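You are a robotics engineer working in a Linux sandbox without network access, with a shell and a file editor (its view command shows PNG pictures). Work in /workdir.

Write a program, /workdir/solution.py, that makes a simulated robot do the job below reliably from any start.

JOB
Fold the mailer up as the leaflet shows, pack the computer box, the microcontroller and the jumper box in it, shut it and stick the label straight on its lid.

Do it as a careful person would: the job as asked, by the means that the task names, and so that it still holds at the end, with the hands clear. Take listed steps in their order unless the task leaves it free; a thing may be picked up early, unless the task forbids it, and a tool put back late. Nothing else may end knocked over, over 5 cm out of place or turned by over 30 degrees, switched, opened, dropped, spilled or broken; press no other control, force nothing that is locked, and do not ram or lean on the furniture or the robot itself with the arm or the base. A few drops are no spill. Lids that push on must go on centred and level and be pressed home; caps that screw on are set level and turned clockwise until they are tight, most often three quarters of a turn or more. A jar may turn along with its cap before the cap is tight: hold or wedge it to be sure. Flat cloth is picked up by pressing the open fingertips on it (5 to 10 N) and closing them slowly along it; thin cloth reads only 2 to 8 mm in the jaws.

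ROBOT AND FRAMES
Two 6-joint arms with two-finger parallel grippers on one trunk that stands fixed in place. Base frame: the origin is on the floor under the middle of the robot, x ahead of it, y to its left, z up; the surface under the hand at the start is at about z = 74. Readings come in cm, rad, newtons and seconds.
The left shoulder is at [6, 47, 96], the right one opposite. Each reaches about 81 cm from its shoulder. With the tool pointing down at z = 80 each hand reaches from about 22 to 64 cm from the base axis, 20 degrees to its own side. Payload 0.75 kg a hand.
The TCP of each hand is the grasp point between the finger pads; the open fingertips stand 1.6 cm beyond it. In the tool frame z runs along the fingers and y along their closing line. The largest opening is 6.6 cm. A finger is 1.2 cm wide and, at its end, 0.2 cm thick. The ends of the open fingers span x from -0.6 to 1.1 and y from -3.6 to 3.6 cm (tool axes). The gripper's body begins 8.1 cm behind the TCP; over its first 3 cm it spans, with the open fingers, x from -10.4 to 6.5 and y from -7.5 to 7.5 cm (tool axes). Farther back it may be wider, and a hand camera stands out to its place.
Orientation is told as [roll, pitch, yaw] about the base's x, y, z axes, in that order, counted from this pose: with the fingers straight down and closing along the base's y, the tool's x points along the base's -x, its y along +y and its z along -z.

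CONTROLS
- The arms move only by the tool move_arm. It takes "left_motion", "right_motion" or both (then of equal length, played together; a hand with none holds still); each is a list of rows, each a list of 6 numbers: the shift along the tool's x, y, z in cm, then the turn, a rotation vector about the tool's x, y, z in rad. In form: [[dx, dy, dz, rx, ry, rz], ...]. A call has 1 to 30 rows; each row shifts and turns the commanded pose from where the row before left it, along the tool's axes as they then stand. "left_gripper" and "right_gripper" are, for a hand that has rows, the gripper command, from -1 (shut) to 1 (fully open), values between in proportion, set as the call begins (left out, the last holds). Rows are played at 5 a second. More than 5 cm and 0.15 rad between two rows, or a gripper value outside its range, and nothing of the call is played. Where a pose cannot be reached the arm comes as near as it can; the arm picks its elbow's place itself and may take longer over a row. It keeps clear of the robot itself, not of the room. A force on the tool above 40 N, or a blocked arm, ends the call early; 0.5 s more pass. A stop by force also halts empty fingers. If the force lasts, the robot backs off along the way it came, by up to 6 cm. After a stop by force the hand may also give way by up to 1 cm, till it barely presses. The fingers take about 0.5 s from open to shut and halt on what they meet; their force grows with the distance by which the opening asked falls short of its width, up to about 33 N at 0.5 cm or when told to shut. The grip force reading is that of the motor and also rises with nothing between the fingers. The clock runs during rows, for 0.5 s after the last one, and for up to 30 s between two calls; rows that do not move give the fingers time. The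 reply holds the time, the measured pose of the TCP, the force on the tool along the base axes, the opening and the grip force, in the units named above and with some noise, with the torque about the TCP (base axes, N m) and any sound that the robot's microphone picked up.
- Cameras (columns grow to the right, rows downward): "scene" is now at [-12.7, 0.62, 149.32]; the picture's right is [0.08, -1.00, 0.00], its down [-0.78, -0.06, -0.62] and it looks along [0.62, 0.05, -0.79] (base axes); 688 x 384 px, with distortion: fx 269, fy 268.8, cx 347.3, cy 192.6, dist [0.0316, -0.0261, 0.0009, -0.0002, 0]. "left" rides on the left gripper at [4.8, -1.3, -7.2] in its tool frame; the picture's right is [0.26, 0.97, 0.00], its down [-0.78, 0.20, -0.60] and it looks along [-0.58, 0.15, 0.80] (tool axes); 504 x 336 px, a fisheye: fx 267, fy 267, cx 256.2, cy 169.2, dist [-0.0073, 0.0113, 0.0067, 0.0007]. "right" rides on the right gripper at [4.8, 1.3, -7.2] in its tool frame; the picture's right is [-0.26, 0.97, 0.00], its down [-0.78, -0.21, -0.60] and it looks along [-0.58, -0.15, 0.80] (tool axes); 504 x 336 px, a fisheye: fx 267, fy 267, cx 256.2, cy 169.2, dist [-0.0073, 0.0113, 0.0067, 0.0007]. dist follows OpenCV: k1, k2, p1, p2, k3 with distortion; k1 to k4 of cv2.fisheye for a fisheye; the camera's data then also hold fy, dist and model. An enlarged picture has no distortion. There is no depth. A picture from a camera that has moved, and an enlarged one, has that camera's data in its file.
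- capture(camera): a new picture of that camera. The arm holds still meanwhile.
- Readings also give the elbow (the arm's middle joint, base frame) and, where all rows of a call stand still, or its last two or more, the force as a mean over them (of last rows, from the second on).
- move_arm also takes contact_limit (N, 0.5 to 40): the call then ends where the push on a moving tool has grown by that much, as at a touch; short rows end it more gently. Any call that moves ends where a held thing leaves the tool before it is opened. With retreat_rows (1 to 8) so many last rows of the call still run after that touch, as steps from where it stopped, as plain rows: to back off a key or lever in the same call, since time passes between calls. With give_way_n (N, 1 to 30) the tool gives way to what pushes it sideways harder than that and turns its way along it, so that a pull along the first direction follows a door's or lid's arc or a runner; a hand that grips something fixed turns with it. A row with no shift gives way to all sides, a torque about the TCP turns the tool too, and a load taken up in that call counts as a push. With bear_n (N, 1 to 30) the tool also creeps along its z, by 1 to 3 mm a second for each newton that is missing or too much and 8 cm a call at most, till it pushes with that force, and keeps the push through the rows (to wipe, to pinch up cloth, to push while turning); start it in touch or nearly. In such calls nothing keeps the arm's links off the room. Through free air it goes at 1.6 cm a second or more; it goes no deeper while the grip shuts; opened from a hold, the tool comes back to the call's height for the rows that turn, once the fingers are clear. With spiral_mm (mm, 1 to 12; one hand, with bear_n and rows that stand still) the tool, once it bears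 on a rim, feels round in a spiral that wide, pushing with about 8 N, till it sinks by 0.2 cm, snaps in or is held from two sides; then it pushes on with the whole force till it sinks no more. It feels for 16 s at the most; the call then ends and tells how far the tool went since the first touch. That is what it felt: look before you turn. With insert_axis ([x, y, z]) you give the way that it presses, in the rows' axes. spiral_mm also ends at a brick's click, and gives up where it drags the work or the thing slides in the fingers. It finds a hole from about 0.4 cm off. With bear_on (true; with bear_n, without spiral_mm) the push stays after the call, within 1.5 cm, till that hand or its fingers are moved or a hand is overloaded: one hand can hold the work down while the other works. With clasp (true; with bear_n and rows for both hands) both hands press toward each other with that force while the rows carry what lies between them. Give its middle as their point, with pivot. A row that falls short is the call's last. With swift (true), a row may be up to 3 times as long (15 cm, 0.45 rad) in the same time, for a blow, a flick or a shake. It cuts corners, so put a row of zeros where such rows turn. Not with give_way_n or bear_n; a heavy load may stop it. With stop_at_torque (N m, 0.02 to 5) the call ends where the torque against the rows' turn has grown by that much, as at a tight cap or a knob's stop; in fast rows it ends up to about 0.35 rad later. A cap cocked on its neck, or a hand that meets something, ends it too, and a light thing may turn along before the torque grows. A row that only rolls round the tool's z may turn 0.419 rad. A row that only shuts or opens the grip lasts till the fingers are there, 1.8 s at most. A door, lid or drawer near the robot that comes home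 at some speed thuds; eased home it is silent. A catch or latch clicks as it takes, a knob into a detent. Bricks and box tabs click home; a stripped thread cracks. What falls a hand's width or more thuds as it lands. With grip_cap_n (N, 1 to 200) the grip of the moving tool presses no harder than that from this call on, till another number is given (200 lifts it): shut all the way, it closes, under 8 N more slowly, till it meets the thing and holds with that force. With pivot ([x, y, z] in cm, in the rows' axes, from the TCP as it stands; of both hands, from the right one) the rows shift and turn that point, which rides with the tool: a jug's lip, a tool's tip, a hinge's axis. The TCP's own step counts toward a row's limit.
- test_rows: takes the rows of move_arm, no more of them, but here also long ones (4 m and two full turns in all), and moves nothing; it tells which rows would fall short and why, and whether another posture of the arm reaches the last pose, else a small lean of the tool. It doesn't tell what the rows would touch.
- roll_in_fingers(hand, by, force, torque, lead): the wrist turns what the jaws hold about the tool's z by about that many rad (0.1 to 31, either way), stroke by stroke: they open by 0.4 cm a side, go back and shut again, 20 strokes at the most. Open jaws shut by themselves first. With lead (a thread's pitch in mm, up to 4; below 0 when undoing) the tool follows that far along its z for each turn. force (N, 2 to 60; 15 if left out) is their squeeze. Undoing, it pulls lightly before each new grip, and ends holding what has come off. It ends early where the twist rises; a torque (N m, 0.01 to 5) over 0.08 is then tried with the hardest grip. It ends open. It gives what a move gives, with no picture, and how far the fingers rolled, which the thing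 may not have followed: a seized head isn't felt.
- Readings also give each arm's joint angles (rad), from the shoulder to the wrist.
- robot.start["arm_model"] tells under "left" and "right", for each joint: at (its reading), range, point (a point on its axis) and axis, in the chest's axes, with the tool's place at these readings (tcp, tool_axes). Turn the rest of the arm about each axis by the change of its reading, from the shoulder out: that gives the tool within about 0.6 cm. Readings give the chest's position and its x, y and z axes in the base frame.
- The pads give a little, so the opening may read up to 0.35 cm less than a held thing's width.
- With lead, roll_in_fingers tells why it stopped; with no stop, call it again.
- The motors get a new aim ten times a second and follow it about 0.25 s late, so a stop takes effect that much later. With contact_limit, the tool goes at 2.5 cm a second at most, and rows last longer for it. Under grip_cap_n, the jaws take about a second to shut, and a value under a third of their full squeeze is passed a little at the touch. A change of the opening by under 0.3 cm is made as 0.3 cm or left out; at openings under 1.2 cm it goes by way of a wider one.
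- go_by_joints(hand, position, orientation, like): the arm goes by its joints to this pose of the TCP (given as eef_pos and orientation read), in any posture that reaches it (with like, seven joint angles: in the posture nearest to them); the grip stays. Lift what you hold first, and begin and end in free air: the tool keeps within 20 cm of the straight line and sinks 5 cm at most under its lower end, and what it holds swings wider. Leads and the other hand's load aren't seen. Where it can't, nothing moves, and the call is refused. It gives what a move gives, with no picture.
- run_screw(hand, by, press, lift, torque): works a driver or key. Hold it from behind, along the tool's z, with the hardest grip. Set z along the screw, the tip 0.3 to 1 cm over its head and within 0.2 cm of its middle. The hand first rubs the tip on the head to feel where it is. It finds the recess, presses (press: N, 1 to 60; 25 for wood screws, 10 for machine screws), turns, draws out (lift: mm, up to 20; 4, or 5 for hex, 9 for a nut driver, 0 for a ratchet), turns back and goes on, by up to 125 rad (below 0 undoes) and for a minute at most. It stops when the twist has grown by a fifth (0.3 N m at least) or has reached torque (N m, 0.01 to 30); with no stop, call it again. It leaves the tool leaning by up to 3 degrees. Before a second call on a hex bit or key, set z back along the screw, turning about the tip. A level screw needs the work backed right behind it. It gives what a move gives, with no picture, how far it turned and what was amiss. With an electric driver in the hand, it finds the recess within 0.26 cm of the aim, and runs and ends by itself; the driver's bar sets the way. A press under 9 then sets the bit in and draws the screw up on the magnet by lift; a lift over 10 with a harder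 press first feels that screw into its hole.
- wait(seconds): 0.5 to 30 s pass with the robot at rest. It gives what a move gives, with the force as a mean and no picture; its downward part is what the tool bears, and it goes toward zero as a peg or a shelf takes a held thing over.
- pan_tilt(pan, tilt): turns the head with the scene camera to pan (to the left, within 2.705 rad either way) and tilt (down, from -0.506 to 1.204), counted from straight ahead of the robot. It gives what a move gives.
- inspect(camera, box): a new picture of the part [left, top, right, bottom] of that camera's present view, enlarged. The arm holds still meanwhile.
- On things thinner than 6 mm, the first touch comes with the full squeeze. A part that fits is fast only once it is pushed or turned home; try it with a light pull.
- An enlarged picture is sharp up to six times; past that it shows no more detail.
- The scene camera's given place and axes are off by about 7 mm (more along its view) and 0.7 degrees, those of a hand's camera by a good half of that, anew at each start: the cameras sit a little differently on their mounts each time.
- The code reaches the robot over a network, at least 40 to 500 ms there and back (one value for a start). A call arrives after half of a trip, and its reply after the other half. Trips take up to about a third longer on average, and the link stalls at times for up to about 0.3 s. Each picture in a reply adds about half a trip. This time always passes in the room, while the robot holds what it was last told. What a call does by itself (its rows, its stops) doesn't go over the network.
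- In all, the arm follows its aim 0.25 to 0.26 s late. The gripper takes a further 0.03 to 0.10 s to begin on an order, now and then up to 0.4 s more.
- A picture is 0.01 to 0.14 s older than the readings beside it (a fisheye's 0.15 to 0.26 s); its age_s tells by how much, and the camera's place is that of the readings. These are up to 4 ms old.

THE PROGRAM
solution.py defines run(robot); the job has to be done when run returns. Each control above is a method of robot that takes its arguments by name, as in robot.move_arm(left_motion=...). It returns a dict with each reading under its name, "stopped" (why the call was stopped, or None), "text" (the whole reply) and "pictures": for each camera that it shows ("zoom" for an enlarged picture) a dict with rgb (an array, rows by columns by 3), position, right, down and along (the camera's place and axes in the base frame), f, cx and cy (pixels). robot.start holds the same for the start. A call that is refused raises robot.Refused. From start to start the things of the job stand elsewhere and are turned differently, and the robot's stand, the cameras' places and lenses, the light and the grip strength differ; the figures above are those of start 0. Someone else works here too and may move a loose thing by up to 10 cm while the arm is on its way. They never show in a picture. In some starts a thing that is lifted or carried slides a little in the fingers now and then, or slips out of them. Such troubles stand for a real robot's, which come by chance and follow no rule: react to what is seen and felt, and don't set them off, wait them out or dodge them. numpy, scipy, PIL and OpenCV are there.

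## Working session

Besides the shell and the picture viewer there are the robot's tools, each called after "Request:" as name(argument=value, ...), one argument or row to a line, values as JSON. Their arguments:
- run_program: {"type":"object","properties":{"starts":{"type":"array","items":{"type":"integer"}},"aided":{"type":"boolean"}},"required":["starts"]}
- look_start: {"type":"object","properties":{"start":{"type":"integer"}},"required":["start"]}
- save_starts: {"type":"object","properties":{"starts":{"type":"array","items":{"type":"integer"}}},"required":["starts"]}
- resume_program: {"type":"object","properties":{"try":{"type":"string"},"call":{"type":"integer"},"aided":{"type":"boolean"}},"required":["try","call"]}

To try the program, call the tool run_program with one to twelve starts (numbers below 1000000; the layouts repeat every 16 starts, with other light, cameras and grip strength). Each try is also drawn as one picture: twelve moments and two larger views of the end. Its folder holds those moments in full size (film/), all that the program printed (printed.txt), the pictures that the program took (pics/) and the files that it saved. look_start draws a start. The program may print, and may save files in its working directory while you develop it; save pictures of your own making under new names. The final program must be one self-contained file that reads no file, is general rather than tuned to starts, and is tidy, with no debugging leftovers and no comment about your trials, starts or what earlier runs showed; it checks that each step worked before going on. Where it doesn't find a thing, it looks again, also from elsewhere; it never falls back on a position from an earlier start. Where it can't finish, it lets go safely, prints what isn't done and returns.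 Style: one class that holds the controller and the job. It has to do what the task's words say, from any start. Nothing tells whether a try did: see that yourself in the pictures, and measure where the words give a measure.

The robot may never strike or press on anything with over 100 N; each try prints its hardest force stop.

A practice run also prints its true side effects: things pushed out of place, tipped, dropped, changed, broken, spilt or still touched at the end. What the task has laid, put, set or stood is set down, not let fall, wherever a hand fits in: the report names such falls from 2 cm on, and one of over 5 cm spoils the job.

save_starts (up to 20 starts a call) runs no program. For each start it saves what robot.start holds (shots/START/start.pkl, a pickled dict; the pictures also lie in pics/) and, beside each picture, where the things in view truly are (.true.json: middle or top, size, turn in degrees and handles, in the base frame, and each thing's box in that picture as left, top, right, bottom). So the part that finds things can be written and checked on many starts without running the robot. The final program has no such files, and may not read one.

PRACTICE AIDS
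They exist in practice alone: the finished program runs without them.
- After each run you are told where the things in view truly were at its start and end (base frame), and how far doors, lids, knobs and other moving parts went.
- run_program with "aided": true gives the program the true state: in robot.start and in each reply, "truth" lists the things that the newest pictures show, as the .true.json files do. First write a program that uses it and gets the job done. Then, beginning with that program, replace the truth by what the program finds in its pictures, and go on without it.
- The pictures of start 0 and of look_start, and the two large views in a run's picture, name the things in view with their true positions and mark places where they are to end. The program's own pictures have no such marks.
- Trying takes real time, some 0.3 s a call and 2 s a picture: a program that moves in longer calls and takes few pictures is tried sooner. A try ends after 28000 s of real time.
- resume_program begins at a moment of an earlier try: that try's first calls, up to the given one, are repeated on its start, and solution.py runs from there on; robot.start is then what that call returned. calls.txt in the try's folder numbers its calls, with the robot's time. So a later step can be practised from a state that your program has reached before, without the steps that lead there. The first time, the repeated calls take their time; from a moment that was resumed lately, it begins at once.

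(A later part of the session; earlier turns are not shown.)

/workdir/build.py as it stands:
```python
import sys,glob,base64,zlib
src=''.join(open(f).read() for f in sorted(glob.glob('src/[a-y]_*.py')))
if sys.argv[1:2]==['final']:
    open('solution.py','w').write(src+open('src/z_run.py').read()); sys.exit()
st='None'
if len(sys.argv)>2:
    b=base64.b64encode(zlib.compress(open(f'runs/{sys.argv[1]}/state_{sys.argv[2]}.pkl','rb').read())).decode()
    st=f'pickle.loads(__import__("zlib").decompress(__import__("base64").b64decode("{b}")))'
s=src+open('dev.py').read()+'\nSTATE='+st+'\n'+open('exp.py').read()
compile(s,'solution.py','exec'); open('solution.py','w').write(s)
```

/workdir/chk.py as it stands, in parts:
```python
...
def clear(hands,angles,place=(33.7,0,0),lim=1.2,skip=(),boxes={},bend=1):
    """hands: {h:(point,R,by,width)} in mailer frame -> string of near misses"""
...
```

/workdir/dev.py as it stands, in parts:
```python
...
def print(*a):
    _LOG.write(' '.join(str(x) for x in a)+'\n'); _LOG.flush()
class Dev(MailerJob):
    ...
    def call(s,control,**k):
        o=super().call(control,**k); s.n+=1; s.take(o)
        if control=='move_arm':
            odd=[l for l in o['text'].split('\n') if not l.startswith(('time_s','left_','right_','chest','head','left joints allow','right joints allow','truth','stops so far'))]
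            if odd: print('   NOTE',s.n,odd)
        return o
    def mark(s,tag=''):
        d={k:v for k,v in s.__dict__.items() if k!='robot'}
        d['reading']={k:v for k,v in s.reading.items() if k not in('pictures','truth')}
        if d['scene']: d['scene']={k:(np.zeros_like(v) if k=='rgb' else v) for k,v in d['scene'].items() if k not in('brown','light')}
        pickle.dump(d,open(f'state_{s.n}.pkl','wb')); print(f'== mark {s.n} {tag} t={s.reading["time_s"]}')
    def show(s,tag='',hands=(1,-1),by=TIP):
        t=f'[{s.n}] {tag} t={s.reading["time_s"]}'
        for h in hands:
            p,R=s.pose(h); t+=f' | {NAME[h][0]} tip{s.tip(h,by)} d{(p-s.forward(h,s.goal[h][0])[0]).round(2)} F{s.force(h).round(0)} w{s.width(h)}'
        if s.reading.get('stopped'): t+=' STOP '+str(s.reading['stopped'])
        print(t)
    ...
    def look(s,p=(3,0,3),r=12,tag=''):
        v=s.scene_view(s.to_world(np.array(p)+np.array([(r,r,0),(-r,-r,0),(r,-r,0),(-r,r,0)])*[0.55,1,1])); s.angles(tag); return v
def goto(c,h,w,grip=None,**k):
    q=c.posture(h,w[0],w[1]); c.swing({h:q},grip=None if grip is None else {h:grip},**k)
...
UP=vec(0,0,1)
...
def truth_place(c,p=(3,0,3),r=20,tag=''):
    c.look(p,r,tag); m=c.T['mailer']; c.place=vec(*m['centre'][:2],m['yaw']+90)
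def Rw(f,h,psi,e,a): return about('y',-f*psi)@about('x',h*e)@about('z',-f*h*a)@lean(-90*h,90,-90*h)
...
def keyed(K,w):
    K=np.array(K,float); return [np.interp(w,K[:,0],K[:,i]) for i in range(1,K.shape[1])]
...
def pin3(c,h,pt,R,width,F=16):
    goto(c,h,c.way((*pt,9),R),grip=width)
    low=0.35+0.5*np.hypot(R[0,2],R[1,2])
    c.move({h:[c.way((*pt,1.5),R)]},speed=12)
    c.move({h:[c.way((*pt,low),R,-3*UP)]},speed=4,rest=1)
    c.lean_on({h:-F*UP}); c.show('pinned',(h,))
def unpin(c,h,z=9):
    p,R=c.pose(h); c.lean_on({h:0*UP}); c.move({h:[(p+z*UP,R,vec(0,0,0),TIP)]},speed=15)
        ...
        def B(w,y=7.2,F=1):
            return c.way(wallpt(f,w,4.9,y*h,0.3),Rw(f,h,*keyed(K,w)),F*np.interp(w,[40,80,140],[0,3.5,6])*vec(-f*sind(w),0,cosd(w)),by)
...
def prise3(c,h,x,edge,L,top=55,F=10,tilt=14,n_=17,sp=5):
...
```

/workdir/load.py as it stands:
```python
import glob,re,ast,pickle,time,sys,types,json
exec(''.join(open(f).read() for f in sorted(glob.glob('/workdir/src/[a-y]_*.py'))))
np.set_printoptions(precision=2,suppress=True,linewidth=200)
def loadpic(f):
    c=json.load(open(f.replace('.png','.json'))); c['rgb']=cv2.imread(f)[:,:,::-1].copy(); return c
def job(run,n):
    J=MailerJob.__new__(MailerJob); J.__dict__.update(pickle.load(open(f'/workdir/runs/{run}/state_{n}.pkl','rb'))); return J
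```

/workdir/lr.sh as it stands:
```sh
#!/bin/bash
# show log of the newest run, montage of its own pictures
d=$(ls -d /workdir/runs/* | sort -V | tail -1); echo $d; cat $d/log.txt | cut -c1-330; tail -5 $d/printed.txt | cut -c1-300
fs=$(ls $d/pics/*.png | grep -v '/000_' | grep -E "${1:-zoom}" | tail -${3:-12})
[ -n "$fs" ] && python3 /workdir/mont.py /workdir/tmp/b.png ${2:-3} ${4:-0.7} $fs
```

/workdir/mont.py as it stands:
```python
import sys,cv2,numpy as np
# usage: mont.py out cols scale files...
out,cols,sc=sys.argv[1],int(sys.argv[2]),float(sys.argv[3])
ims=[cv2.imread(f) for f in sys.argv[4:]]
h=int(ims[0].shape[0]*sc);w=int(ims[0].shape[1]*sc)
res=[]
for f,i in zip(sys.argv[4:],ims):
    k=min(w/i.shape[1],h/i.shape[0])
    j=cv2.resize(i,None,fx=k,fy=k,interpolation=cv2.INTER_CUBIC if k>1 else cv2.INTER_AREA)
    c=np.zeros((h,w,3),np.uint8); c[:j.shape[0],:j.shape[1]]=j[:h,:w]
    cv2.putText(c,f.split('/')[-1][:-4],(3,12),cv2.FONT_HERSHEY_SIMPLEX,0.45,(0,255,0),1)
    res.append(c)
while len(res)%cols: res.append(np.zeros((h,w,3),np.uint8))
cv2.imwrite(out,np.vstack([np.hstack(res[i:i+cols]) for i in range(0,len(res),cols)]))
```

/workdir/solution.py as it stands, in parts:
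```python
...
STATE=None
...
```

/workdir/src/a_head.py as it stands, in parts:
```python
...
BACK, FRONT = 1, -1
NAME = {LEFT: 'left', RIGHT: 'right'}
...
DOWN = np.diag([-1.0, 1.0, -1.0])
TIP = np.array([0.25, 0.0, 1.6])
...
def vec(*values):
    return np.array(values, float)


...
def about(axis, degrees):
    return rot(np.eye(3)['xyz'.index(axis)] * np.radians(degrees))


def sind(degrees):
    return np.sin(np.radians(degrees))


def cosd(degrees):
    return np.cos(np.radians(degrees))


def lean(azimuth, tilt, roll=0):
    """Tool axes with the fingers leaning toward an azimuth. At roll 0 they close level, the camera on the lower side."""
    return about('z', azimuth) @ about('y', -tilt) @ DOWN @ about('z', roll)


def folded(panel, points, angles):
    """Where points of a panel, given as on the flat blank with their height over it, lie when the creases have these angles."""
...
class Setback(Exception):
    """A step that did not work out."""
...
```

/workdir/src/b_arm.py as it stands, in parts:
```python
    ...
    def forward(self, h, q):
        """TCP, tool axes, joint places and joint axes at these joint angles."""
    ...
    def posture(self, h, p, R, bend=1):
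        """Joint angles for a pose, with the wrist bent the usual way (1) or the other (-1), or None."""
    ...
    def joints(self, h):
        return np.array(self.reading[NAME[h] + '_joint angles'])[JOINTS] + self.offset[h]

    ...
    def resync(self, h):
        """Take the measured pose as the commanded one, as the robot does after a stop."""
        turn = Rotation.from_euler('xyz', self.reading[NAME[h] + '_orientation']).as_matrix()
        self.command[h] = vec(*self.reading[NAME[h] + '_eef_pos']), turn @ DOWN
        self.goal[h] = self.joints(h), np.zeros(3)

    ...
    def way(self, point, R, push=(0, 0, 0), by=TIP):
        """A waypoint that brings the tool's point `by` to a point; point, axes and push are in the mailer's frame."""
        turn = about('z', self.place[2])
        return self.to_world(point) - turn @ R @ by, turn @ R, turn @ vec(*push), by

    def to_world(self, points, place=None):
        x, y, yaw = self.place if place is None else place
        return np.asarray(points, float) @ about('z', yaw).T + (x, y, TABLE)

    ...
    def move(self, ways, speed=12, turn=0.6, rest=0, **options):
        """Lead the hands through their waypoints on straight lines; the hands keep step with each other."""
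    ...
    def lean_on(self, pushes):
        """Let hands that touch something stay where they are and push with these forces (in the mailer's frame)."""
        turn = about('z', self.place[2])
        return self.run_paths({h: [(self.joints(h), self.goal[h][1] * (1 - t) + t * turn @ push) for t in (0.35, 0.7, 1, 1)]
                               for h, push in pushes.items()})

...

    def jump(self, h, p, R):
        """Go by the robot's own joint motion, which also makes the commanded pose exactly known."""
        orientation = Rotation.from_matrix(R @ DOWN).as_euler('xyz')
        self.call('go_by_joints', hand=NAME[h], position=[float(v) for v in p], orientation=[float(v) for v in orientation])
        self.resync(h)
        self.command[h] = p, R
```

```bash
cd /workdir && cat runs/040_start3/log.txt | cut -c1-220
```

```text
down0 0 left hand would fall short: row 22, 23, 24, 25, 26, 27, 28, 29, 30 (row 22: the arm would meet the robot's body; short by 0.5 cm and 0.0 rad; no clear posture reaches the last pose from here)
down0 3 left hand would fall short: row 27, 28, 29, 30 (row 27: the arm would meet the robot's body; short by 1.1 cm and 0.0 rad; no clear posture reaches the last pose from here)
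down0 6 left hand would fall short: row 28, 29, 30 (row 28: the arm would meet the robot's body; short by 0.7 cm and 0.0 rad; no clear posture reaches the last pose from here)
down180 0 left hand would fall short: row 26, 27, 28, 29, 30 (row 26: the arm would meet the robot's body; short by 0.8 cm and 0.0 rad; no clear posture reaches the last pose from here)
down180 3 left hand would fall short: row 26, 27, 28, 29, 30 (row 26: the arm would meet the robot's body; short by 0.7 cm and 0.0 rad; no clear posture reaches the last pose from here)
down180 6 left hand would fall short: row 27, 28, 29, 30 (row 27: the arm would meet the robot's body; short by 0.4 cm and 0.0 rad; no clear posture reaches the last pose from here)
rail30 0 left hand would fall short: row 20, 21, 22, 23, 24, 25, 26, 27, 28, 29, 30 (row 20: the arm would meet the robot's body; short by 0.5 cm and 0.0 rad; no clear posture reaches the last pose from here)
rail30 3 left hand would fall short: row 22, 23, 24, 25, 26, 27, 28, 29, 30 (row 22: the arm would meet the robot's body; short by 0.7 cm and 0.0 rad; no clear posture reaches the last pose from here)
rail30 6 left hand would fall short: row 23, 24, 25, 26, 27, 28, 29, 30 (row 23: the arm would meet the robot's body; short by 1.0 cm and 0.0 rad; no clear posture reaches the last pose from here)
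rail50 0 left hand would fall short: row 20, 21, 22, 23, 24, 25, 26, 27, 28, 29, 30 (row 20: the arm would meet the robot's body; short by 0.5 cm and 0.0 rad; no clear posture reaches the last pose from here)
rail50 3 left hand would fall short: row 20, 21, 22, 23, 24, 25, 26, 27, 28, 29, 30 (row 20: the arm would meet the robot's body; short by 0.5 cm and 0.0 rad; no clear posture reaches the last pose from here)
rail50 6 left hand would fall short: row 22, 23, 24, 25, 26, 27, 28, 29, 30 (row 22: the arm would meet the robot's body; short by 0.7 cm and 0.0 rad; no clear posture reaches the last pose from here)
cam14 0 left hand would fall short: row 22, 23, 24, 25, 26, 27, 28, 29, 30 (row 22: the arm would meet the robot's body; short by 0.5 cm and 0.0 rad; no clear posture reaches the last pose from here)
cam14 3 left hand would fall short: row 26, 27, 28, 29, 30 (row 26: the arm would meet the robot's body; short by 0.4 cm and 0.0 rad; no clear posture reaches the last pose from here)
cam14 6 left hand would fall short: row 27, 28, 29, 30 (row 27: the arm would meet the robot's body; short by 0.3 cm and 0.0 rad; no clear posture reaches the last pose from here)
cam42 0 left hand would fall short: row 22, 23, 24, 25, 26, 27, 28, 29, 30 (row 22: the arm would meet the robot's body; short by 0.9 cm and 0.0 rad; no clear posture reaches the last pose from here)
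cam42 3 left hand would fall short: row 26, 27, 28, 29, 30 (row 26: the arm would meet the robot's body; short by 0.4 cm and 0.0 rad; no clear posture reaches the last pose from here)
cam42 6 left hand would fall short: row 26, 27, 28, 29, 30 (row 26: the arm would meet the robot's body; short by 0.4 cm and 0.0 rad; no clear posture reaches the last pose from here)
d405_20 0 left hand would fall short: row 24, 25, 26, 27, 28, 29, 30 (row 24: the arm would meet the robot's body; short by 0.3 cm and 0.0 rad; no clear posture reaches the last pose from here)
d405_20 3 left hand would fall short: row 26, 27, 28, 29, 30 (row 26: the arm would meet the robot's body; short by 0.8 cm and 0.0 rad; no clear posture reaches the last pose from here)
d405_20 6 left hand would fall short: row 26, 27, 28, 29, 30 (row 26: the arm would meet the robot's body; short by 0.4 cm and 0.0 rad; no clear posture reaches the last pose from here)
toward25 0 left hand would fall short: row 29, 30 (row 29: the arm would meet the robot's body; short by 0.3 cm and 0.0 rad; no clear posture reaches the last pose from here)
toward25 3 left hand would fall short: row 29, 30 (row 29: the arm would meet the robot's body; short by 1.1 cm and 0.0 rad; no clear posture reaches the last pose from here)
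toward25 6 left hand would fall short: row 29, 30 (row 29: the arm would meet the robot's body; short by 1.1 cm and 0.0 rad; no clear posture reaches the last pose from here)
roll88 0 left hand would fall short: row 19, 20, 21, 22, 23, 24, 25, 26, 27, 28, 29, 30 (row 19: the arm would meet the robot's body; short by 0.6 cm and 0.0 rad; no clear posture reaches the last pose from here)
roll88 3 left hand would fall short: row 19, 20, 21, 22, 23, 24, 25, 26, 27, 28, 29, 30 (row 19: the arm would meet the robot's body; short by 0.6 cm and 0.0 rad; no clear posture reaches the last pose from here)
roll88 6 left hand would fall short: row 21, 22, 23, 24, 25, 26, 27, 28, 29, 30 (row 21: the arm would meet the robot's body; short by 0.4 cm and 0.0 rad; no clear posture reaches the last pose from here)
```

```bash
cd /workdir
python3 - <<'EOF'
s=open('/workdir/src/b_arm.py').read()
s=s.replace('''    def jump(self, h, p, R):
        """Go by the robot's own joint motion, which also makes the commanded pose exactly known."""
        orientation = Rotation.from_matrix(R @ DOWN).as_euler('xyz')
        self.call('go_by_joints', hand=NAME[h], position=[float(v) for v in p], orientation=[float(v) for v in orientation])
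        self.resync(h)
        self.command[h] = p, R
''','''    def jump(self, h, p, R, bend=1):
        """Go by the robot's own joint motion, which can flip the wrist and makes the commanded pose exactly known."""
        q = self.posture(h, p, R, bend)
        if q is None:
            raise Setback(f'the {NAME[h]} hand cannot reach {p.round(1)}')
        p, R = self.forward(h, q - self.offset[h])[:2]
        self.call('go_by_joints', hand=NAME[h], position=p.tolist(), like=np.insert(q - self.offset[h], 2, 0).tolist(),
                  orientation=Rotation.from_matrix(R @ DOWN).as_euler('xyz').tolist())
        self.resync(h)
        self.command[h] = p, R
''')
open('/workdir/src/b_arm.py','w').write(s)
EOF
cat >> dev.py <<'EOF'
def lift_ear(c,f,h):
    R=lean(90*h,25,90*h); x=8 if f>0 else -6
    goto(c,-h,c.way((x,-3*h,4),R),grip=0.5)
    c.move({-h:[c.way((x,-3*h,1.2),R),c.way((x,-3*h,0.4),R,-3*UP)]},speed=5,rest=1)
    c.lean_on({-h:vec(0,3*h,-17)})
    z=prise3(c,h,8.3 if f>0 else -7.6,13.65,5.15,F=10,tilt=8); unpin(c,-h,5); return z
def wall3(c,f,h,z,top=140,hold=20):
    K={1:[(0,48,0),(30,42,10),(55,30,20),(75,10,28),(88,-8,30),(112,-25,30),(140,-28,30)],-1:[(0,48,-15),(30,48,5),(55,34,28),(75,14,42),(88,-4,45),(100,-8,45),(124,-24,42),(140,-28,40)]}[f]
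    R=Rw(f,h,0,*keyed(K,0)); B=lambda wd: vec(0.35,h*wd/2,1.5)
    def A(w,wd=0,F=1,y=9.9):
        e,a=keyed(K,w); Ft=np.interp(w,[0,20,80,105,140],[0,2,3.8,5,6.5]); Fr=np.interp(w,[60,90,105,125],[0,4,4,2])
        return c.way(folded(('ear',f,h),(f*10.3,y*h,0.15),{('wall',f):w,('ear',f,h):e})+z*UP,Rw(f,h,w,e,a),F*(Ft*vec(-f*sind(w),0,cosd(w))-Fr*vec(f*cosd(w),0,sind(w))),B(wd))
    W=lambda y,zz,wd=4.4: c.way((f*10.1,y*h,z+zz),R,by=B(wd))
    if f>0:
        c.move({h:c.way((8,17*h,14),lean(-90*h,8,-90*h))}); c.jump(h,*W(17,13)[:2],bend=-1); c.show('flipped',(h,)); print(c.joints(h))
    c.move({h:[W(15.2,3.5)]},speed=12,grip={h:4.4})
    c.move({h:[W(14.6,0.75),W(12,0.75),W(9.9,0.8)]},speed=5); c.show('in',(h,),B(4.4))
    c.move({h:[W(9.7,1.0,2.2)]},speed=4,grip={h:2.2})
    c.move({h:[A(0)]},speed=2,rest=2,grip={h:0},grip_cap_n=25); c.show('pinch',(h,),B(0)); c.look((0,0,4),20)
    for ws in ((10,20,30,42,55,65,75),(82,88,100),(112,124),(132,top)):
        c.move({h:[A(w) for w in ws]},speed=4,rest=1); c.show(f'w{ws[-1]}',(h,-h),B(0)); c.look((0,0,4),20)
    c.call('wait',seconds=hold); c.look((0,0,4),20)
    c.move({h:[A(w,0,g) for w,g in ((124,0.6),(112,0.4),(100,0.2),(88,0),(82,0))]},speed=8)
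    c.move({h:[A(82,0,0)]},grip={h:3},rest=1,grip_cap_n=200)
    p,R,_,_=A(82,0,0); c.move({h:[(p-7*R[:,2],R,vec(0,0,0),TIP)]},speed=10); truth_place(c,tag='done')
EOF
cat > exp.py <<'EOF'
def run(robot):
    c=Dev(robot,STATE); h=1
    c.move({k:c.way((0,16*k,10),lean(-90*k,30,0)) for k in NAME})
    z=lift_ear(c,-1,h); c.move({h:c.way((0,17*h,8),lean(-90*h,20,-90*h))})
    z=lift_ear(c,1,h)
    pin3(c,-h,(-2.5,-5*h),lean(77*h,41,180),4.5); truth_place(c,tag='pin'); c.x['z']=z; c.mark('pinned')
    wall3(c,1,h,z); c.mark('back')
    c.jump(h,*c.way((-6,19*h,13),lean(-90*h,30,-90*h))[:2])
    unpin(c,-h)
    pin3(c,-h,(2.6,-4.5*h),lean(0,14,180),5); truth_place(c,tag='pin'); c.mark('pinned')
    wall3(c,-1,h,z); c.mark('front')
EOF
python3 build.py 039_start3 33
```

```text
(no output)
```

Request:
resume_program(
  try="039_start3",
  call=33,
  aided=true,
)

```text
start 3: the program ran to its end; ended at 192 s after 76 calls; force stops 0; side effects: parcel is still touched; picture: runs/041_start3/film.png
truly, at the start (base frame, cm): mailer middle [34.5, -0.3, 74.1], turned -94.0 degrees; computer box middle [49.2, 21.6, 74.8], turned -86.0 degrees; mailer inside top [34.9, -0.3, 74.3], turned -94.0 degrees; microcontroller middle [29.3, -25.9, 74.8], turned 1.0 degrees; jumper box middle [62.8, 24.2, 74.8], turned -38.0 degrees; label middle [47.9, -23.3, 81.6], turned -80.0 degrees; mailer left wall top middle [35.7, 15.2, 74.1], turned to 0.0 degrees (shut 90.0, open 0.0); mailer left outer wall middle [35.4, 11.7, 74.1], turned to -0.0 degrees (shut 90.0, open 0.0); mailer left inner wall middle [35.9, 18.6, 74.1], turned to 0.0 degrees (shut 90.0, open 0.0); mailer left back ear middle [44.0, 10.0, 74.1], turned to 0.0 degrees (shut 90.0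, open 0.0); mailer left front ear middle [26.7, 11.4, 74.1], turned to -0.0 degrees (shut 90.0, open 0.0); mailer right inner wall middle [33.1, -19.1, 74.1], turned to 0.0 degrees (shut 90.0, open 0.0); mailer right wall top middle [33.4, -15.7, 74.1], turned to 0.0 degrees (shut 90.0, open 0.0); mailer right outer wall middle [33.6, -12.2, 74.1], turned to -0.0 degrees (shut 90.0, open 0.0); mailer left lid wing middle [52.7, 8.4, 74.1], turned to 0.0 degrees (shut 90.0, open 0.0); mailer back wall middle [43.3, -0.9, 74.1], turned to -0.0 degrees (shut 90.0, open 0.0)
truly, at the end (base frame, cm): mailer middle [34.1, 0.5, 74.1], turned -90.0 degrees; computer box middle [49.2, 21.6, 74.8], turned -86.0 degrees; mailer inside top [34.5, 0.5, 74.3], turned -90.0 degrees; microcontroller middle [29.3, -25.9, 74.8], turned 1.0 degrees; jumper box middle [62.8, 24.2, 74.8], turned -38.0 degrees; label middle [47.9, -23.3, 81.6], turned -80.0 degrees; mailer back wall middle [40.5, 0.5, 77.2], turned to 74.7 degrees (shut 90.0, open 0.0); mailer right outer wall middle [34.1, -11.5, 74.2], turned to 0.0 degrees (shut 90.0, open 0.0); mailer right back ear middle [40.6, -10.5, 77.0], turned to -1.2 degrees (shut 90.0, open 0.0); mailer left front ear middle [27.9, 11.4, 77.1], turned to 3.5 degrees (shut 90.0, open 0.0); mailer front wall middle [27.8, 0.5, 77.2], turned to 77.9 degrees (shut 90.0, open 0.0); mailer right front ear middle [27.8, -10.5, 77.1], turned to 0.3 degrees (shut 90.0, open 0.0); mailer right wall top middle [34.1, -15.0, 74.2], turned to 0.7 degrees (shut 90.0, open 0.0); mailer left wall top middle [34.0, 16.0, 74.2], turned to -0.0 degrees (shut 90.0, open 0.0); mailer left inner wall middle [34.0, 19.4, 74.2], turned to -0.0 degrees (shut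 90.0, open 0.0); mailer lid middle [43.6, 0.5, 85.3], turned to -8.2 degrees (shut 90.0, open 0.0)
truly, parts that move: mailer left wall top turns from 90 (shut) to 0 (open) degrees: 0 at the start, 0 to 0 on the way, -0 at the end; mailer left outer wall turns from 90 (shut) to 0 (open) degrees: -0 at the start, -0 to 0.1 on the way, 0.1 at the end; mailer left inner wall turns from 90 (shut) to 0 (open) degrees: 0 at the start, 0 to 0 on the way, -0 at the end; mailer left back ear turns from 90 (shut) to 0 (open) degrees: 0 at the start, -26.6 to 47 on the way, -1.2 at the end; mailer left front ear turns from 90 (shut) to 0 (open) degrees: -0 at the start, -23.4 to 47.6 on the way, 3.5 at the end; mailer right inner wall turns from 90 (shut) to 0 (open) degrees: 0 at the start, 0 to 0 on the way, -0 at the end; mailer right wall top turns from 90 (shut) to 0 (open) degrees: 0 at the start, 0 to 0.7 on the way, 0.7 at the end; mailer right outer wall turns from 90 (shut) to 0 (open) degrees: -0 at the start, -0 to 1.8 on the way, 0 at the end
```

```bash
cd /workdir && ./lr.sh zoom 4 16 0.55
```

```text
/workdir/runs/041_start3
   edge [-7.73 14.23  0.07] [-4.3 19.9  8.9] top [-7.73 12.7   3.85] [-3.9 14.9  9.2]
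   edge [ 8.15 14.09  0.11] [-7.5 16.4  6.9] top [ 8.1  12.61  3.81] [-9.5 16.2  9.2]
[59] pinned t=84.9 | r tip[-2.61 -5.1   0.53] d[ 0.05 -0.03 -0.  ] F[-3. -7. 24.] w4.48
   [60] pin mailer [34.1, 0.2, 74.1] -2.0 0 {'Lback ear': 18.6}
== mark 60 pinned t=84.9
[62] flipped t=89.9 | l tip[ 9.66 15.39 12.74] d[0. 0. 0.] F[ 2. -1. -3.] w6.6
[ 0.42  0.46  1.72 -2.24 -0.91  2.97]
[64] in t=93.7 | l tip[10.16 10.15  0.77] d[ 0.06  0.23 -0.15] F[-4.  5.  2.] w4.4
[66] pinch t=96.4 | l tip[10.08  9.47  1.23] d[-0.21  0.04 -0.09] F[-3.  0.  4.] w0.16
   [67]  mailer [34.1, 0.3, 74.1] -2.0 0 {'Lback ear': 47.0}
[68] w75 t=100.1 | l tip[ 6.69 10.07  4.55] d[ 0.07  0.19 -0.26] F[-1.  3.  2.] w0.2 | r tip[-2.8  -5.51  0.71] d[0.05 0.1  0.03] F[-2. -2. 21.] w4.48
   [69]  mailer [34.1, 0.4, 74.3] -1.0 1 {'Lback ear': 10.3, 'Rwall top': 0.7, 'Router': 1.8, 'Rback ear': -1.2, 'Rfront ear': 1.5}
[70] w100 t=102.3 | l tip[ 5.21 10.28  4.28] d[-0.03  0.43 -0.6 ] F[ 8. -0. -2.] w0.16 | r tip[-2.75 -5.44  0.77] d[0.1  0.16 0.08] F[-2. -4. 20.] w4.48
   [71]  mailer [34.0, 0.4, 74.1] 0.0 0 {'Lback ear': -17.0, 'Rwall top': 0.7, 'Router': 0.8, 'Rback ear': -1.2, 'Rfront ear': 1.4}
[72] w124 t=104.2 | l tip[ 3.72 10.21  3.96] d[ 0.15  0.44 -0.48] F[10. -1. -3.] w0.2 | r tip[-2.84 -5.4   0.77] d[0.02 0.21 0.08] F[-3. -3. 20.] w4.48
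   [73]  mailer [33.9, 0.5, 74.1] 0.0 0 {'Lback ear': -26.6, 'Rwall top': 0.7, 'Router': 0.8, 'Rback ear': -1.2, 'Rfront ear': 1.4, 'Rlid wing': -15.0}
[74] w140 t=105.8 | l tip[ 3.07 10.28  3.54] d[ 0.53  0.51 -0.19] F[7. 1. 2.] w0.28 | r tip[-2.86 -5.43  0.67] d[-0.    0.18 -0.01] F[-4. -3. 20.] w4.52
   [75]  mailer [33.9, 0.5, 74.1] 0.0 0 {'Lback ear': -26.6, 'Rwall top': 0.7, 'Router': 0.8, 'Rback ear': -1.2, 'Rfront ear': 1.4}
   [77]  mailer [33.8, 0.5, 74.1] 1.0 0 {'Lback ear': -26.4, 'Rwall top': 0.7, 'Router': 0.8, 'Rback ear': -1.2, 'Rfront ear': 1.4}
   [81] done mailer [34.0, 0.5, 74.1] 0.0 0 {'Lback ear': -1.2, 'Rwall top': 0.7, 'Router': 0.8, 'back': 75.4, 'Rback ear': -1.2, 'Rfront ear': 1.4}
== mark 81 back t=132.2
[89] pinned t=151.0 | r tip[ 2.44 -4.62  0.43] d[-0.01  0.03  0.03] F[-1. -1. 25.] w5.0
   [90] pin mailer [34.0, 0.5, 74.1] 0.0 0 {'Rwall top': 0.7, 'back': 74.9, 'Rback ear': -1.2, 'Rfront ear': 1.3, 'Rlid wing': -15.4, 'lid': -8.3}
== mark 90 pinned t=151.0
[92] in t=155.0 | l tip[-10.18  10.04   0.69] d[-0.06  0.13 -0.23] F[-3.  3.  2.] w4.4
[94] pinch t=157.2 | l tip[-10.14   9.53   1.25] d[ 0.15  0.1  -0.06] F[ 2. -0.  1.] w0.2
   [95]  mailer [34.0, 0.5, 74.1] 0.0 0 {'Lfront ear': 47.6, 'Rwall top': 0.7, 'back': 74.7, 'Rback ear': -1.2, 'Rfront ear': 1.3, 'front': 2.0, 'lid': -8.2}
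[96] w75 t=160.4 | l tip[-6.31 10.1   4.69] d[ 0.23  0.24 -0.12] F[ 1. -3. -7.] w0.2 | r tip[ 2.54 -4.64  0.51] d[ 0.01  0.   -0.01] F[-1. -2. 26.] w5.0
   [97]  mailer [34.0, 0.5, 74.1] 0.0 0 {'Lfront ear': 13.1, 'Rwall top': 0.7, 'back': 74.7, 'Rback ear': -1.2, 'Rfront ear': 1.3, 'front': 72.8}
[98] w100 t=162.5 | l tip[-4.58 10.11  4.76] d[ 0.47  0.22 -0.09] F[-4.  1.  4.] w0.16 | r tip[ 2.54 -4.64  0.51] d[ 0.01  0.   -0.01] F[-1. -2. 25.] w5.0
   [99]  mailer [34.0, 0.5, 74.1] 0.0 0 {'Lfront ear': -8.1, 'Rwall top': 0.7, 'back': 74.7, 'Rback ear': -1.2, 'Rfront ear': 1.3, 'front': 99.4}
[100] w124 t=164.3 | l tip[-3.13  9.95  4.4 ] d[ 0.41  0.17 -0.02] F[-3.  0.  7.] w0.2 | r tip[ 2.57 -4.65  0.52] d[ 0.04 -0.01 -0.  ] F[ 0. -2. 26.] w5.0
   [101]  mailer [34.0, 0.5, 74.1] 0.0 0 {'Lback ear': -1.2, 'Lfront ear': -23.4, 'back': 74.7, 'Rback ear': -1.2, 'Rfront ear': 1.1, 'front': 122.4}
[102] w140 t=166.0 | l tip[-2.6   9.9   4.08] d[-0.04  0.17  0.33] F[-9. 10. 18.] w0.36 | r tip[ 2.55 -4.62  0.51] d[ 0.03  0.03 -0.02] F[ 0. -1. 24.] w5.0
   [103]  mailer [34.0, 0.5, 74.1] 0.0 0 {'Lback ear': -1.2, 'Lfront ear': -21.5, 'back': 74.7, 'Rback ear': -1.2, 'front': 130.0}
   [105]  mailer [34.1, 0.5, 74.1] 0.0 0 {'Lback ear': -1.2, 'Lfront ear': -21.7, 'back': 74.7, 'Rback ear': -1.2, 'front': 131.4}
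   [109] done mailer [34.1, 0.5, 74.1] 0.0 0 {'Lfront ear': 3.5, 'Rwall top': 0.7, 'back': 74.7, 'Rback ear': -1.2, 'front': 77.9}
== mark 109 front t=192.2
```

View /workdir/tmp/b.png

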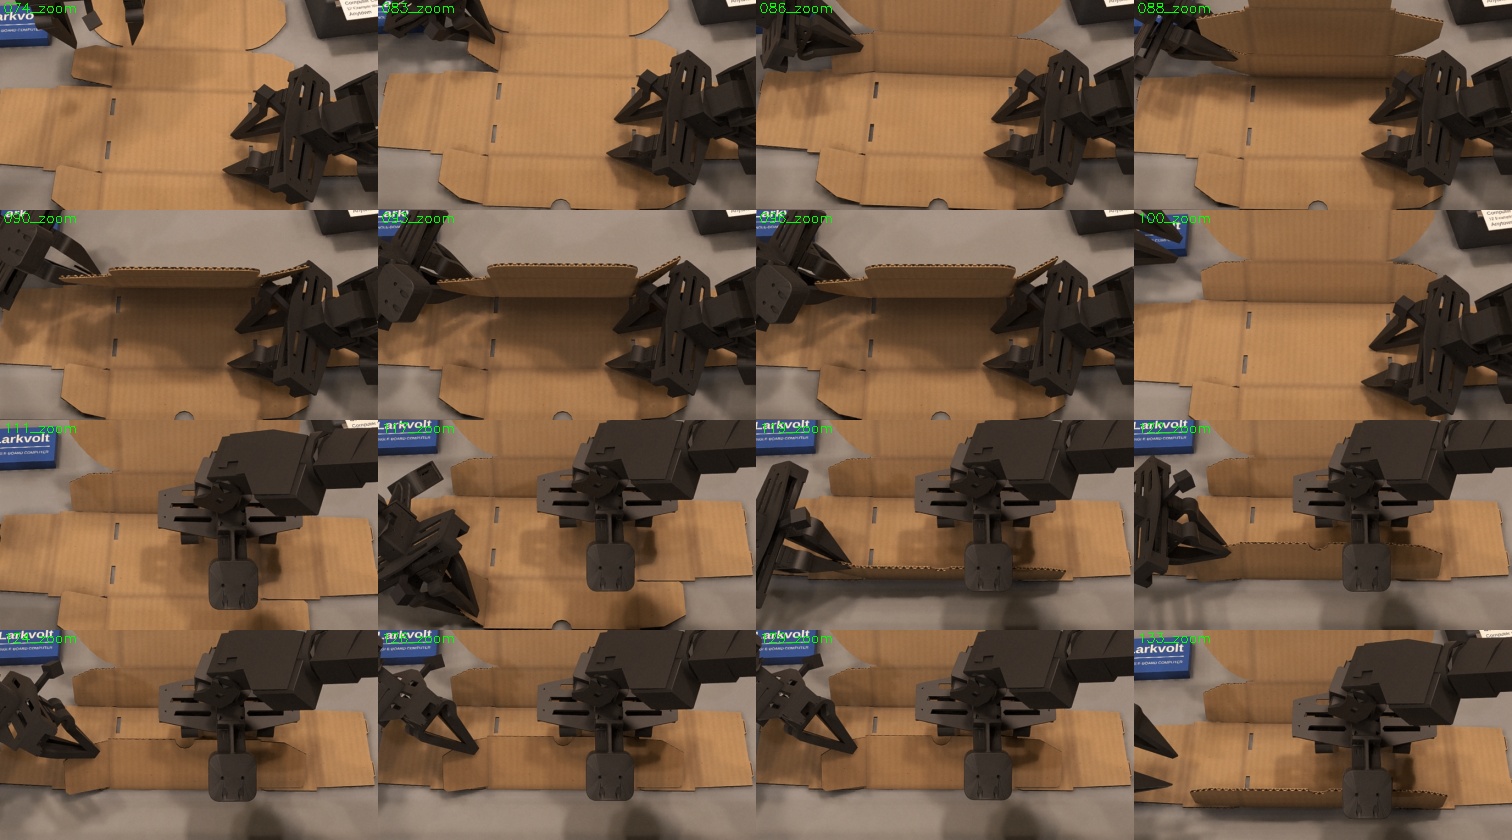

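```bash
cd /workdir && cat > t4.py <<'EOF'
from chk import *
h=1; place=(34.5,0,0)
base={('wall',1):76,('wall',-1):78,'lid':-8}
for nm,pin in (('A',((-2,-4.4,0.3),lean(90,0,180),TIP,0)),('B',((-1.5,-4,0.3),lean(60,8,180),TIP,0)),('C',((-1.5,-4,0.3),lean(90,8,0),TIP,0))):
  print(nm,clear({-1:pin},{('wall',1):88,('wall',-1):88,('outer',-1):90,('top',-1):90,('inner',-1):90,'lid':-8,('ear',1,-1):90,('ear',-1,-1):90},place,skip=('base',),lim=2))
pin=((-2,-4.4,0.3),lean(90,0,180),TIP,0)
for f in (1,-1):
  for e in (-10,45,90,132):
    A={**base,('ear',f,h):e,('ear',-f,h):0 if f>0 else 72}
    pt=folded(('ear',f,h),(f*(5.67+3.2),12.3*h,-0.3),A)
    print(f,e,clear({h:(pt,lean(-90*h,52,-90*h),TIP,0),-h:pin},A,place,skip=('base',('ear',f,h)),lim=1.5))
base.update({('ear',f,k):88 for f in (1,-1) for k in (1,-1)})
S=lambda o,t: {**base,('outer',h):o,('top',h):t/2,('inner',h):t/2}
for o,t,s in ((0,45,4.2),(45,45,3.5),(88,65,3.5),(89,110,3.8)):
    pt=folded(('inner',h),(0.5,h*(15.83+s),-0.1),S(o,t))
    print('raise',o,t,clear({h:(pt,lean(-90*h,45,-90*h),vec(0.35,3.45*h,1.5),6.6),-h:pin},S(o,t),place,skip=('base',),lim=1.5))
for t,r in ((60,4.3),(90,4.1),(120,3.7),(150,3.3),(180,3.0)):
    a=folded(('outer',h),(0.5,h*(8.83+r),0),S(90,t)); b=folded(('inner',h),(0.5,h*(15.83+3.3),0),S(90,t))
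    tilt=np.degrees(np.arctan2(b[2]-a[2],h*(a[1]-b[1]))); wd=np.linalg.norm(a-b)
    print('roll',t,tilt.round(),wd.round(1),clear({h:((a+b)/2,lean(-90*h,tilt,-90*h),vec(0.35,0,1.5),wd),-h:pin},S(90,t),place,skip=('base',),lim=1.5))
EOF
python3 t4.py | cut -c1-330
```

```text
A r[0.0 1.0 2.6] rail/(wing,-1):0.7 rail/lid:0.7 f+1/(inner,-1):0.8 f+1/(top,-1):0.8 f-1/(inner,-1):0.8 f-1/(top,-1):0.8 f-1/(wall,-1):1.0 f-1/(ear,-1,-1):1.2 f+1/(outer,-1):1.4 f-1/(outer,-1):1.4 f+1/(ear,-1,-1):1.4 f+1/(ear,1,-1):1.7
B r UNREACHABLE:-9.0 f+1/(top,-1):-0.5 f+1/(inner,-1):-0.5 f-1/(wall,-1):-0.1 f+1/(outer,-1):-0.0 f+1/(ear,-1,-1):0.4 f-1/(inner,-1):0.8 f-1/(top,-1):0.8 rail/lid:1.0 rail/(wing,-1):1.0 f-1/(ear,-1,-1):1.2 f-1/(outer,-1):1.4 f+1/(ear,1,-1):1.6
C r[0.1 0.8 -0.7] rail/lid:0.2 rail/(wing,-1):0.5 f+1/(inner,-1):0.5 f+1/(top,-1):0.5 f-1/(inner,-1):0.5 f-1/(top,-1):0.5 f+1/(ear,-1,-1):1.0 f+1/(outer,-1):1.2 f-1/(outer,-1):1.2 f+1/(wall,-1):1.3 f-1/(ear,-1,-1):1.3 f-1/(ear,1,-1):1.3 cam/(outer,-1):2.0 cam/(top,-1):2.0
1 -10 l[1.5 0.8 -0.8]  | r[0.0 1.0 2.6]  | hands 12.5 f-1/cam
1 45 l[1.6 0.8 -0.9]  | r[0.0 1.0 2.6]  | hands 10.5 f-1/cam
1 90 l[1.6 0.7 -0.8]  | r[0.0 1.0 2.6]  | hands 8.1 f-1/cam
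1 132 l[1.6 0.7 -0.8] d405/(wing,1):0.7 f-1/(wing,1):1.4 | r[0.0 1.0 2.6]  | hands 6.5 f-1/cam
-1 -10 l[2.1 0.8 -1.3]  | r[0.0 1.0 2.6]  | hands 11.9 f-1/cam
-1 45 l[1.9 0.7 -1.1]  | r[0.0 1.0 2.6]  | hands 10.3 f-1/cam
-1 90 l[1.9 0.7 -1.0]  | r[0.0 1.0 2.6]  | hands 8.0 f-1/cam
-1 132 l[1.9 0.7 -1.0]  | r[0.0 1.0 2.6]  | hands 6.3 f-1/cam
raise 0 45 l[1.5 0.7 -0.8] f+1/(inner,1):-0.0 | r[0.0 1.0 2.6] f-1/(ear,-1,-1):1.1 f+1/(ear,-1,-1):1.5 | hands 11.3 f-1/cam
raise 45 45 l[1.3 0.7 -0.4] f+1/(inner,1):0.1 | r[0.0 1.0 2.6] f-1/(ear,-1,-1):1.1 f+1/(ear,-1,-1):1.5 | hands 6.8 f-1/cam
raise 88 65 l[1.2 0.6 -0.2] f+1/(inner,1):0.1 | r[0.0 1.0 2.6] f-1/(ear,-1,-1):1.1 cam/(inner,1):1.3 f+1/(ear,-1,-1):1.5 | hands 2.0 f-1/cam
raise 89 110 l[1.3 0.5 -0.3] f+1/(inner,1):0.0 d405/(wing,1):0.2 f+1/(top,1):0.3 f+1/(outer,1):0.9 f+1/(ear,1,1):1.1 d405/tuck:1.4 | r[0.0 1.0 2.6] f-1/(ear,-1,-1):1.1 f+1/(ear,-1,-1):1.5 | hands -0.3 f-1/cam
roll 60 53.0 5.5 l[1.7 0.7 -0.8] f-1/(inner,1):-0.0 f+1/(outer,1):0.0 f+1/(ear,1,1):0.3 f+1/(ear,-1,1):1.0 f+1/(top,1):1.5 | r[0.0 1.0 2.6] f-1/(ear,-1,-1):1.1 cam/(inner,1):1.3 f+1/(ear,-1,-1):1.5 | hands 3.5 f-1/cam
roll 90 36.0 4.9 l[1.0 0.5 -0.1] f+1/(outer,1):-0.1 f-1/(inner,1):0.0 f+1/(ear,1,1):0.3 f+1/(ear,-1,1):1.0 d405/(wing,1):1.2 f+1/(top,1):1.3 | r[0.0 1.0 2.6] f-1/(ear,-1,-1):1.1 f+1/(ear,-1,-1):1.5 | hands 3.4 f-1/cam
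roll 120 21.0 4.0 l[0.4 0.6 0.5] f-1/(inner,1):0.0 f+1/(outer,1):0.1 f+1/(ear,1,1):0.2 d405/(wing,1):0.3 f+1/(ear,-1,1):0.9 f+1/(top,1):1.0 d405/lid:1.1 | r[0.0 1.0 2.6] f-1/(ear,-1,-1):1.1 f+1/(ear,-1,-1):1.5 | hands 3.2 f-1/cam
roll 150 9.0 2.6 l[0.1 0.8 0.8] d405/(wing,1):-0.5 d405/lid:-0.4 d405/tuck:-0.1 f+1/(outer,1):-0.0 f-1/(inner,1):0.0 f+1/(ear,1,1):0.2 f+1/(top,1):0.6 f+1/(ear,-1,1):0.8 f+1/(inner,1):1.2 f-1/(top,1):1.3 | r[0.0 1.0 2.6] f-1/(ear,-1,-1):1.1 f+1/(ear,-1,-1):1.5 | hands 2.3 rail/cam
roll 180 0.0 1.0 l[0.0 1.0 0.9] d405/lid:-0.6 d405/(wing,1):-0.6 d405/tuck:-0.1 f-1/(inner,1):0.0 f+1/(outer,1):0.0 f+1/(ear,1,1):0.1 f-1/(top,1):0.2 f+1/(top,1):0.2 f-1/(ear,1,1):0.5 f+1/(inner,1):0.7 f-1/(outer,1):0.7 f+1/(ear,-1,1):0.7 f-1/(ear,-1,1):0.9 | r[0.0 1.0 2.6] f-1/(ear,-1,-1):1.1 f+1/(ear,-1,-1):1.5 | hands 0.9 rai
```

```bash
cd /workdir && cat >> dev.py <<'EOF'
def floor_pin(c,h,F=14):
    R=lean(-90*h,0,180); pt=(-2,4.4*h)
    goto(c,h,c.way((*pt,9),R),grip=0)
    c.move({h:[c.way((*pt,1.5),R)]},speed=12)
    c.move({h:[c.way((*pt,0.3),R,-3*UP)]},speed=4,rest=1)
    c.lean_on({h:-F*UP}); c.show('pinned',(h,))
def push_ear(c,f,h,w,top=132,hold=10):
    R=lean(-90*h,52,-90*h)
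    def A(e,F=1,d=3.7,off=0.3):
        P=lambda o: folded(('ear',f,h),(f*(5.67+3.3),(8.5+d)*h,-o),{('wall',f):w,('ear',f,h):e})
        return c.way(P(off),R,F*np.interp(e,[0,60,130],[0,1.2,2])*(P(0)-P(1)))
    c.move({h:[A(0,0,8,1.3),A(0,0,3.7,1.3)]},speed=12,grip={h:0})
    c.move({h:[A(e) for e in np.linspace(0,top,10)]},speed=6,rest=1); c.show('ear',(h,)); c.look((0,0,4),16)
    if hold: c.call('wait',seconds=hold)
    c.move({h:[A(e,0) for e in (110,85,60)]+[A(60,0,8,1)]},speed=10); c.look((0,0,4),16)
def SIDE(h,o,t): return {('outer',h):o,('top',h):t/2,('inner',h):t/2}
def raise_side(c,h,z=0,x=0):
    wd=3.6; by=vec(0.35,h*(wd/2+0.15),1.5); R=lean(-90*h,45,-90*h)
    def A(o,t,s,F=1.5,off=0.1):
        P=lambda k: folded(('inner',h),(x,h*(15.83+s),-k),SIDE(h,o,t))
        return c.way(P(off),R,F*(P(0)-P(1)),by)
    c.move({h:[c.way((x,24*h,4),R,by=by)]},grip={h:wd})
    c.move({h:[c.way((x,23.2*h,0.75+z),R,by=by),c.way((x,20.6*h,0.8+z),R,by=by)]},speed=5); c.show('under',(h,),by); c.look((0,10*h,4),16)
    for ks in (((5,40,4.2),(20,45,3.8),(45,45,3.6)),((70,50,3.5),(86,62,3.5)),((88,80,3.5),(88,98,3.6))):
        c.move({h:[A(*k) for k in ks]},speed=5,rest=1); c.show(str(ks[-1]),(h,),by); c.look((0,10*h,4),16)
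    c.mark('raised')
    c.move({h:[A(88,70,3.5,0),A(70,45,3.5,0),A(45,35,3.5,0,0.6),A(45,35,3.5,0,3)]},speed=8); c.look((0,10*h,4),16)
def roll_side(c,h,x=0):
    def A(t,r,s,tw,F=2.5,o=90,squeeze=0):
        a=folded(('outer',h),(x,h*(8.83+r),0),SIDE(h,o,t)); b=folded(('inner',h),(x,h*(15.83+s),0),SIDE(h,o,t))
        tilt=np.degrees(np.arctan2(b[2]-a[2],h*(a[1]-b[1]))); wd=np.linalg.norm(a-b)
        R=lean(-90*h,tilt,-90*h)@about('y',tw)
        return c.way((a+b)/2,R,vec(0,-F*h,0),vec(0.35,0,1.5)),wd-squeeze
    w,wd=A(60,4.3,2.8,0)
    sh=lambda v: (w[0]+c.to_world(vec(*v))-c.to_world(vec(0,0,0)),w[1],vec(0,0,0),w[3])
    c.move({h:[sh((0,9*h,0))]},grip={h:wd})
    c.move({h:[sh((0,6*h,-0.3)),sh((0,3*h,0.5)),w]},speed=5,rest=1); c.show('60',(h,)); c.look((0,8*h,4),14)
    for k in ((85,4.2,2.8,-3),(110,4.1,2.7,-10),(130,4.2,2.5,-17),(150,4.3,2.3,-23),(168,4.4,2.1,-25),(180,4.4,2.0,-25)):
        w,wd=A(*k); c.move({h:[w]},speed=4,rest=1,grip={h:wd}); c.show(str(k[0]),(h,)); c.look((0,8*h,4),14)
    c.move({h:[w]},rest=3,grip={h:0}); c.show('shut',(h,)); c.look((0,8*h,4),14); c.mark('squeezed')
    return A
EOF
cat > exp.py <<'EOF'
def run(robot):
    c=Dev(robot,STATE); h=1
    print((lean(-90,0,-90)@about('y',-25))[:,2])
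    c.move({h:c.way((-6,19*h,8),lean(-90*h,52,-90*h))})
    unpin(c,-h); floor_pin(c,-h); truth_place(c)
    push_ear(c,-1,h,78); c.move({h:c.way((3,19*h,5),lean(-90*h,52,-90*h))}); push_ear(c,1,h,75); truth_place(c); c.mark('ears')
    z=prise3(c,h,0,21.95,6.5,top=80,F=10,tilt=8,n_=22); c.look((0,10,4),16); c.mark('prised')
    raise_side(c,h,z)
    A=roll_side(c,h)
    w,_=A(180,4.4,2,-25,0); c.move({h:[w]},grip={h:4},rest=3); c.look((0,8*h,4),14)
EOF
python3 -c "
exec(open('src/a_head.py').read().split('class Setback')[0]); print((lean(-90,0,-90)@about('y',-25))[:,2],(lean(90,0,90)@about('y',-25))[:,2])"
python3 build.py 041_start3 109
```

```text
[ 0.42261826  0.         -0.90630779] [ 0.42261826  0.         -0.90630779]
```

Request:
resume_program(
  try="041_start3",
  call=109,
  aided=true,
)

```text
start 3: the program ran to its end; ended at 285 s after 59 calls; force stops 0; side effects: parcel is still touched; picture: runs/042_start3/film.png
truly, at the start (base frame, cm): mailer middle [34.5, -0.3, 74.1], turned -94.0 degrees; computer box middle [49.2, 21.6, 74.8], turned -86.0 degrees; mailer inside top [34.9, -0.3, 74.3], turned -94.0 degrees; microcontroller middle [29.3, -25.9, 74.8], turned 1.0 degrees; jumper box middle [62.8, 24.2, 74.8], turned -38.0 degrees; label middle [47.9, -23.3, 81.6], turned -80.0 degrees; mailer left wall top middle [35.7, 15.2, 74.1], turned to 0.0 degrees (shut 90.0, open 0.0); mailer left outer wall middle [35.4, 11.7, 74.1], turned to -0.0 degrees (shut 90.0, open 0.0); mailer left inner wall middle [35.9, 18.6, 74.1], turned to 0.0 degrees (shut 90.0, open 0.0); mailer left back ear middle [44.0, 10.0, 74.1], turned to 0.0 degrees (shut 90.0, open 0.0); mailer left front ear middle [26.7, 11.4, 74.1],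 turned to -0.0 degrees (shut 90.0, open 0.0); mailer right inner wall middle [33.1, -19.1, 74.1], turned to 0.0 degrees (shut 90.0, open 0.0); mailer right wall top middle [33.4, -15.7, 74.1], turned to 0.0 degrees (shut 90.0, open 0.0); mailer right outer wall middle [33.6, -12.2, 74.1], turned to -0.0 degrees (shut 90.0, open 0.0); mailer left lid wing middle [52.7, 8.4, 74.1], turned to 0.0 degrees (shut 90.0, open 0.0); mailer back wall middle [43.3, -0.9, 74.1], turned to -0.0 degrees (shut 90.0, open 0.0)
truly, at the end (base frame, cm): mailer middle [34.4, 0.2, 74.1], turned -92.0 degrees; computer box middle [49.2, 21.6, 74.8], turned -86.0 degrees; mailer inside top [34.8, 0.2, 74.3], turned -92.0 degrees; microcontroller middle [29.3, -25.9, 74.8], turned 1.0 degrees; jumper box middle [62.8, 24.2, 74.8], turned -38.0 degrees; label middle [47.9, -23.3, 81.6], turned -80.0 degrees; mailer left front ear middle [30.0, 9.2, 77.9], turned to 81.4 degrees (shut 90.0, open 0.0); mailer front wall middle [27.3, 0.5, 77.0], turned to 64.0 degrees (shut 90.0, open 0.0); mailer left outer wall middle [34.8, 12.2, 74.2], turned to 0.2 degrees (shut 90.0, open 0.0); mailer right front ear middle [27.0, -10.5, 76.9], turned to 0.2 degrees (shut 90.0, open 0.0); mailer right outer wall middle [33.9, -11.8, 74.2], turned to 0.1 degrees (shut 90.0, open 0.0); mailer left back ear middle [41.3, 10.9, 77.1], turned to 2.1 degrees (shut 90.0, open 0.0); mailer left wall top middle [35.0, 15.6, 74.2], turned to 0.3 degrees (shut 90.0, open 0.0); mailer back wall middle [40.9, -0.1, 77.2], turned to 72.8 degrees (shut 90.0, open 0.0); mailer right wall top middle [33.7, -15.3, 74.2], turned to 0.6 degrees (shut 90.0, open 0.0); mailer right back ear middle [40.5, -11.1, 77.0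], turned to -1.1 degrees (shut 90.0, open 0.0)
truly, parts that move: mailer left wall top turns from 90 (shut) to 0 (open) degrees: 0 at the start, -0.1 to 13.4 on the way, 0.3 at the end; mailer left outer wall turns from 90 (shut) to 0 (open) degrees: -0 at the start, -0 to 2.4 on the way, 0.2 at the end; mailer left inner wall turns from 90 (shut) to 0 (open) degrees: 0 at the start, -0.2 to 63.9 on the way, 31.1 at the end; mailer left back ear turns from 90 (shut) to 0 (open) degrees: 0 at the start, -26.6 to 47 on the way, 2.1 at the end; mailer left front ear turns from 90 (shut) to 0 (open) degrees: -0 at the start, -23.4 to 137.6 on the way, 81.4 at the end; mailer right inner wall turns from 90 (shut) to 0 (open) degrees: 0 at the start, 0 to 0 on the way, -0 at the end; mailer right wall top turns from 90 (shut) to 0 (open) degrees: 0 at the start, 0 to 0.7 on the way, 0.6 at the end; mailer right outer wall turns from 90 (shut) to 0 (open) degrees: -0 at the start, -0 to 1.8 on the way, 0.1 at the end
```

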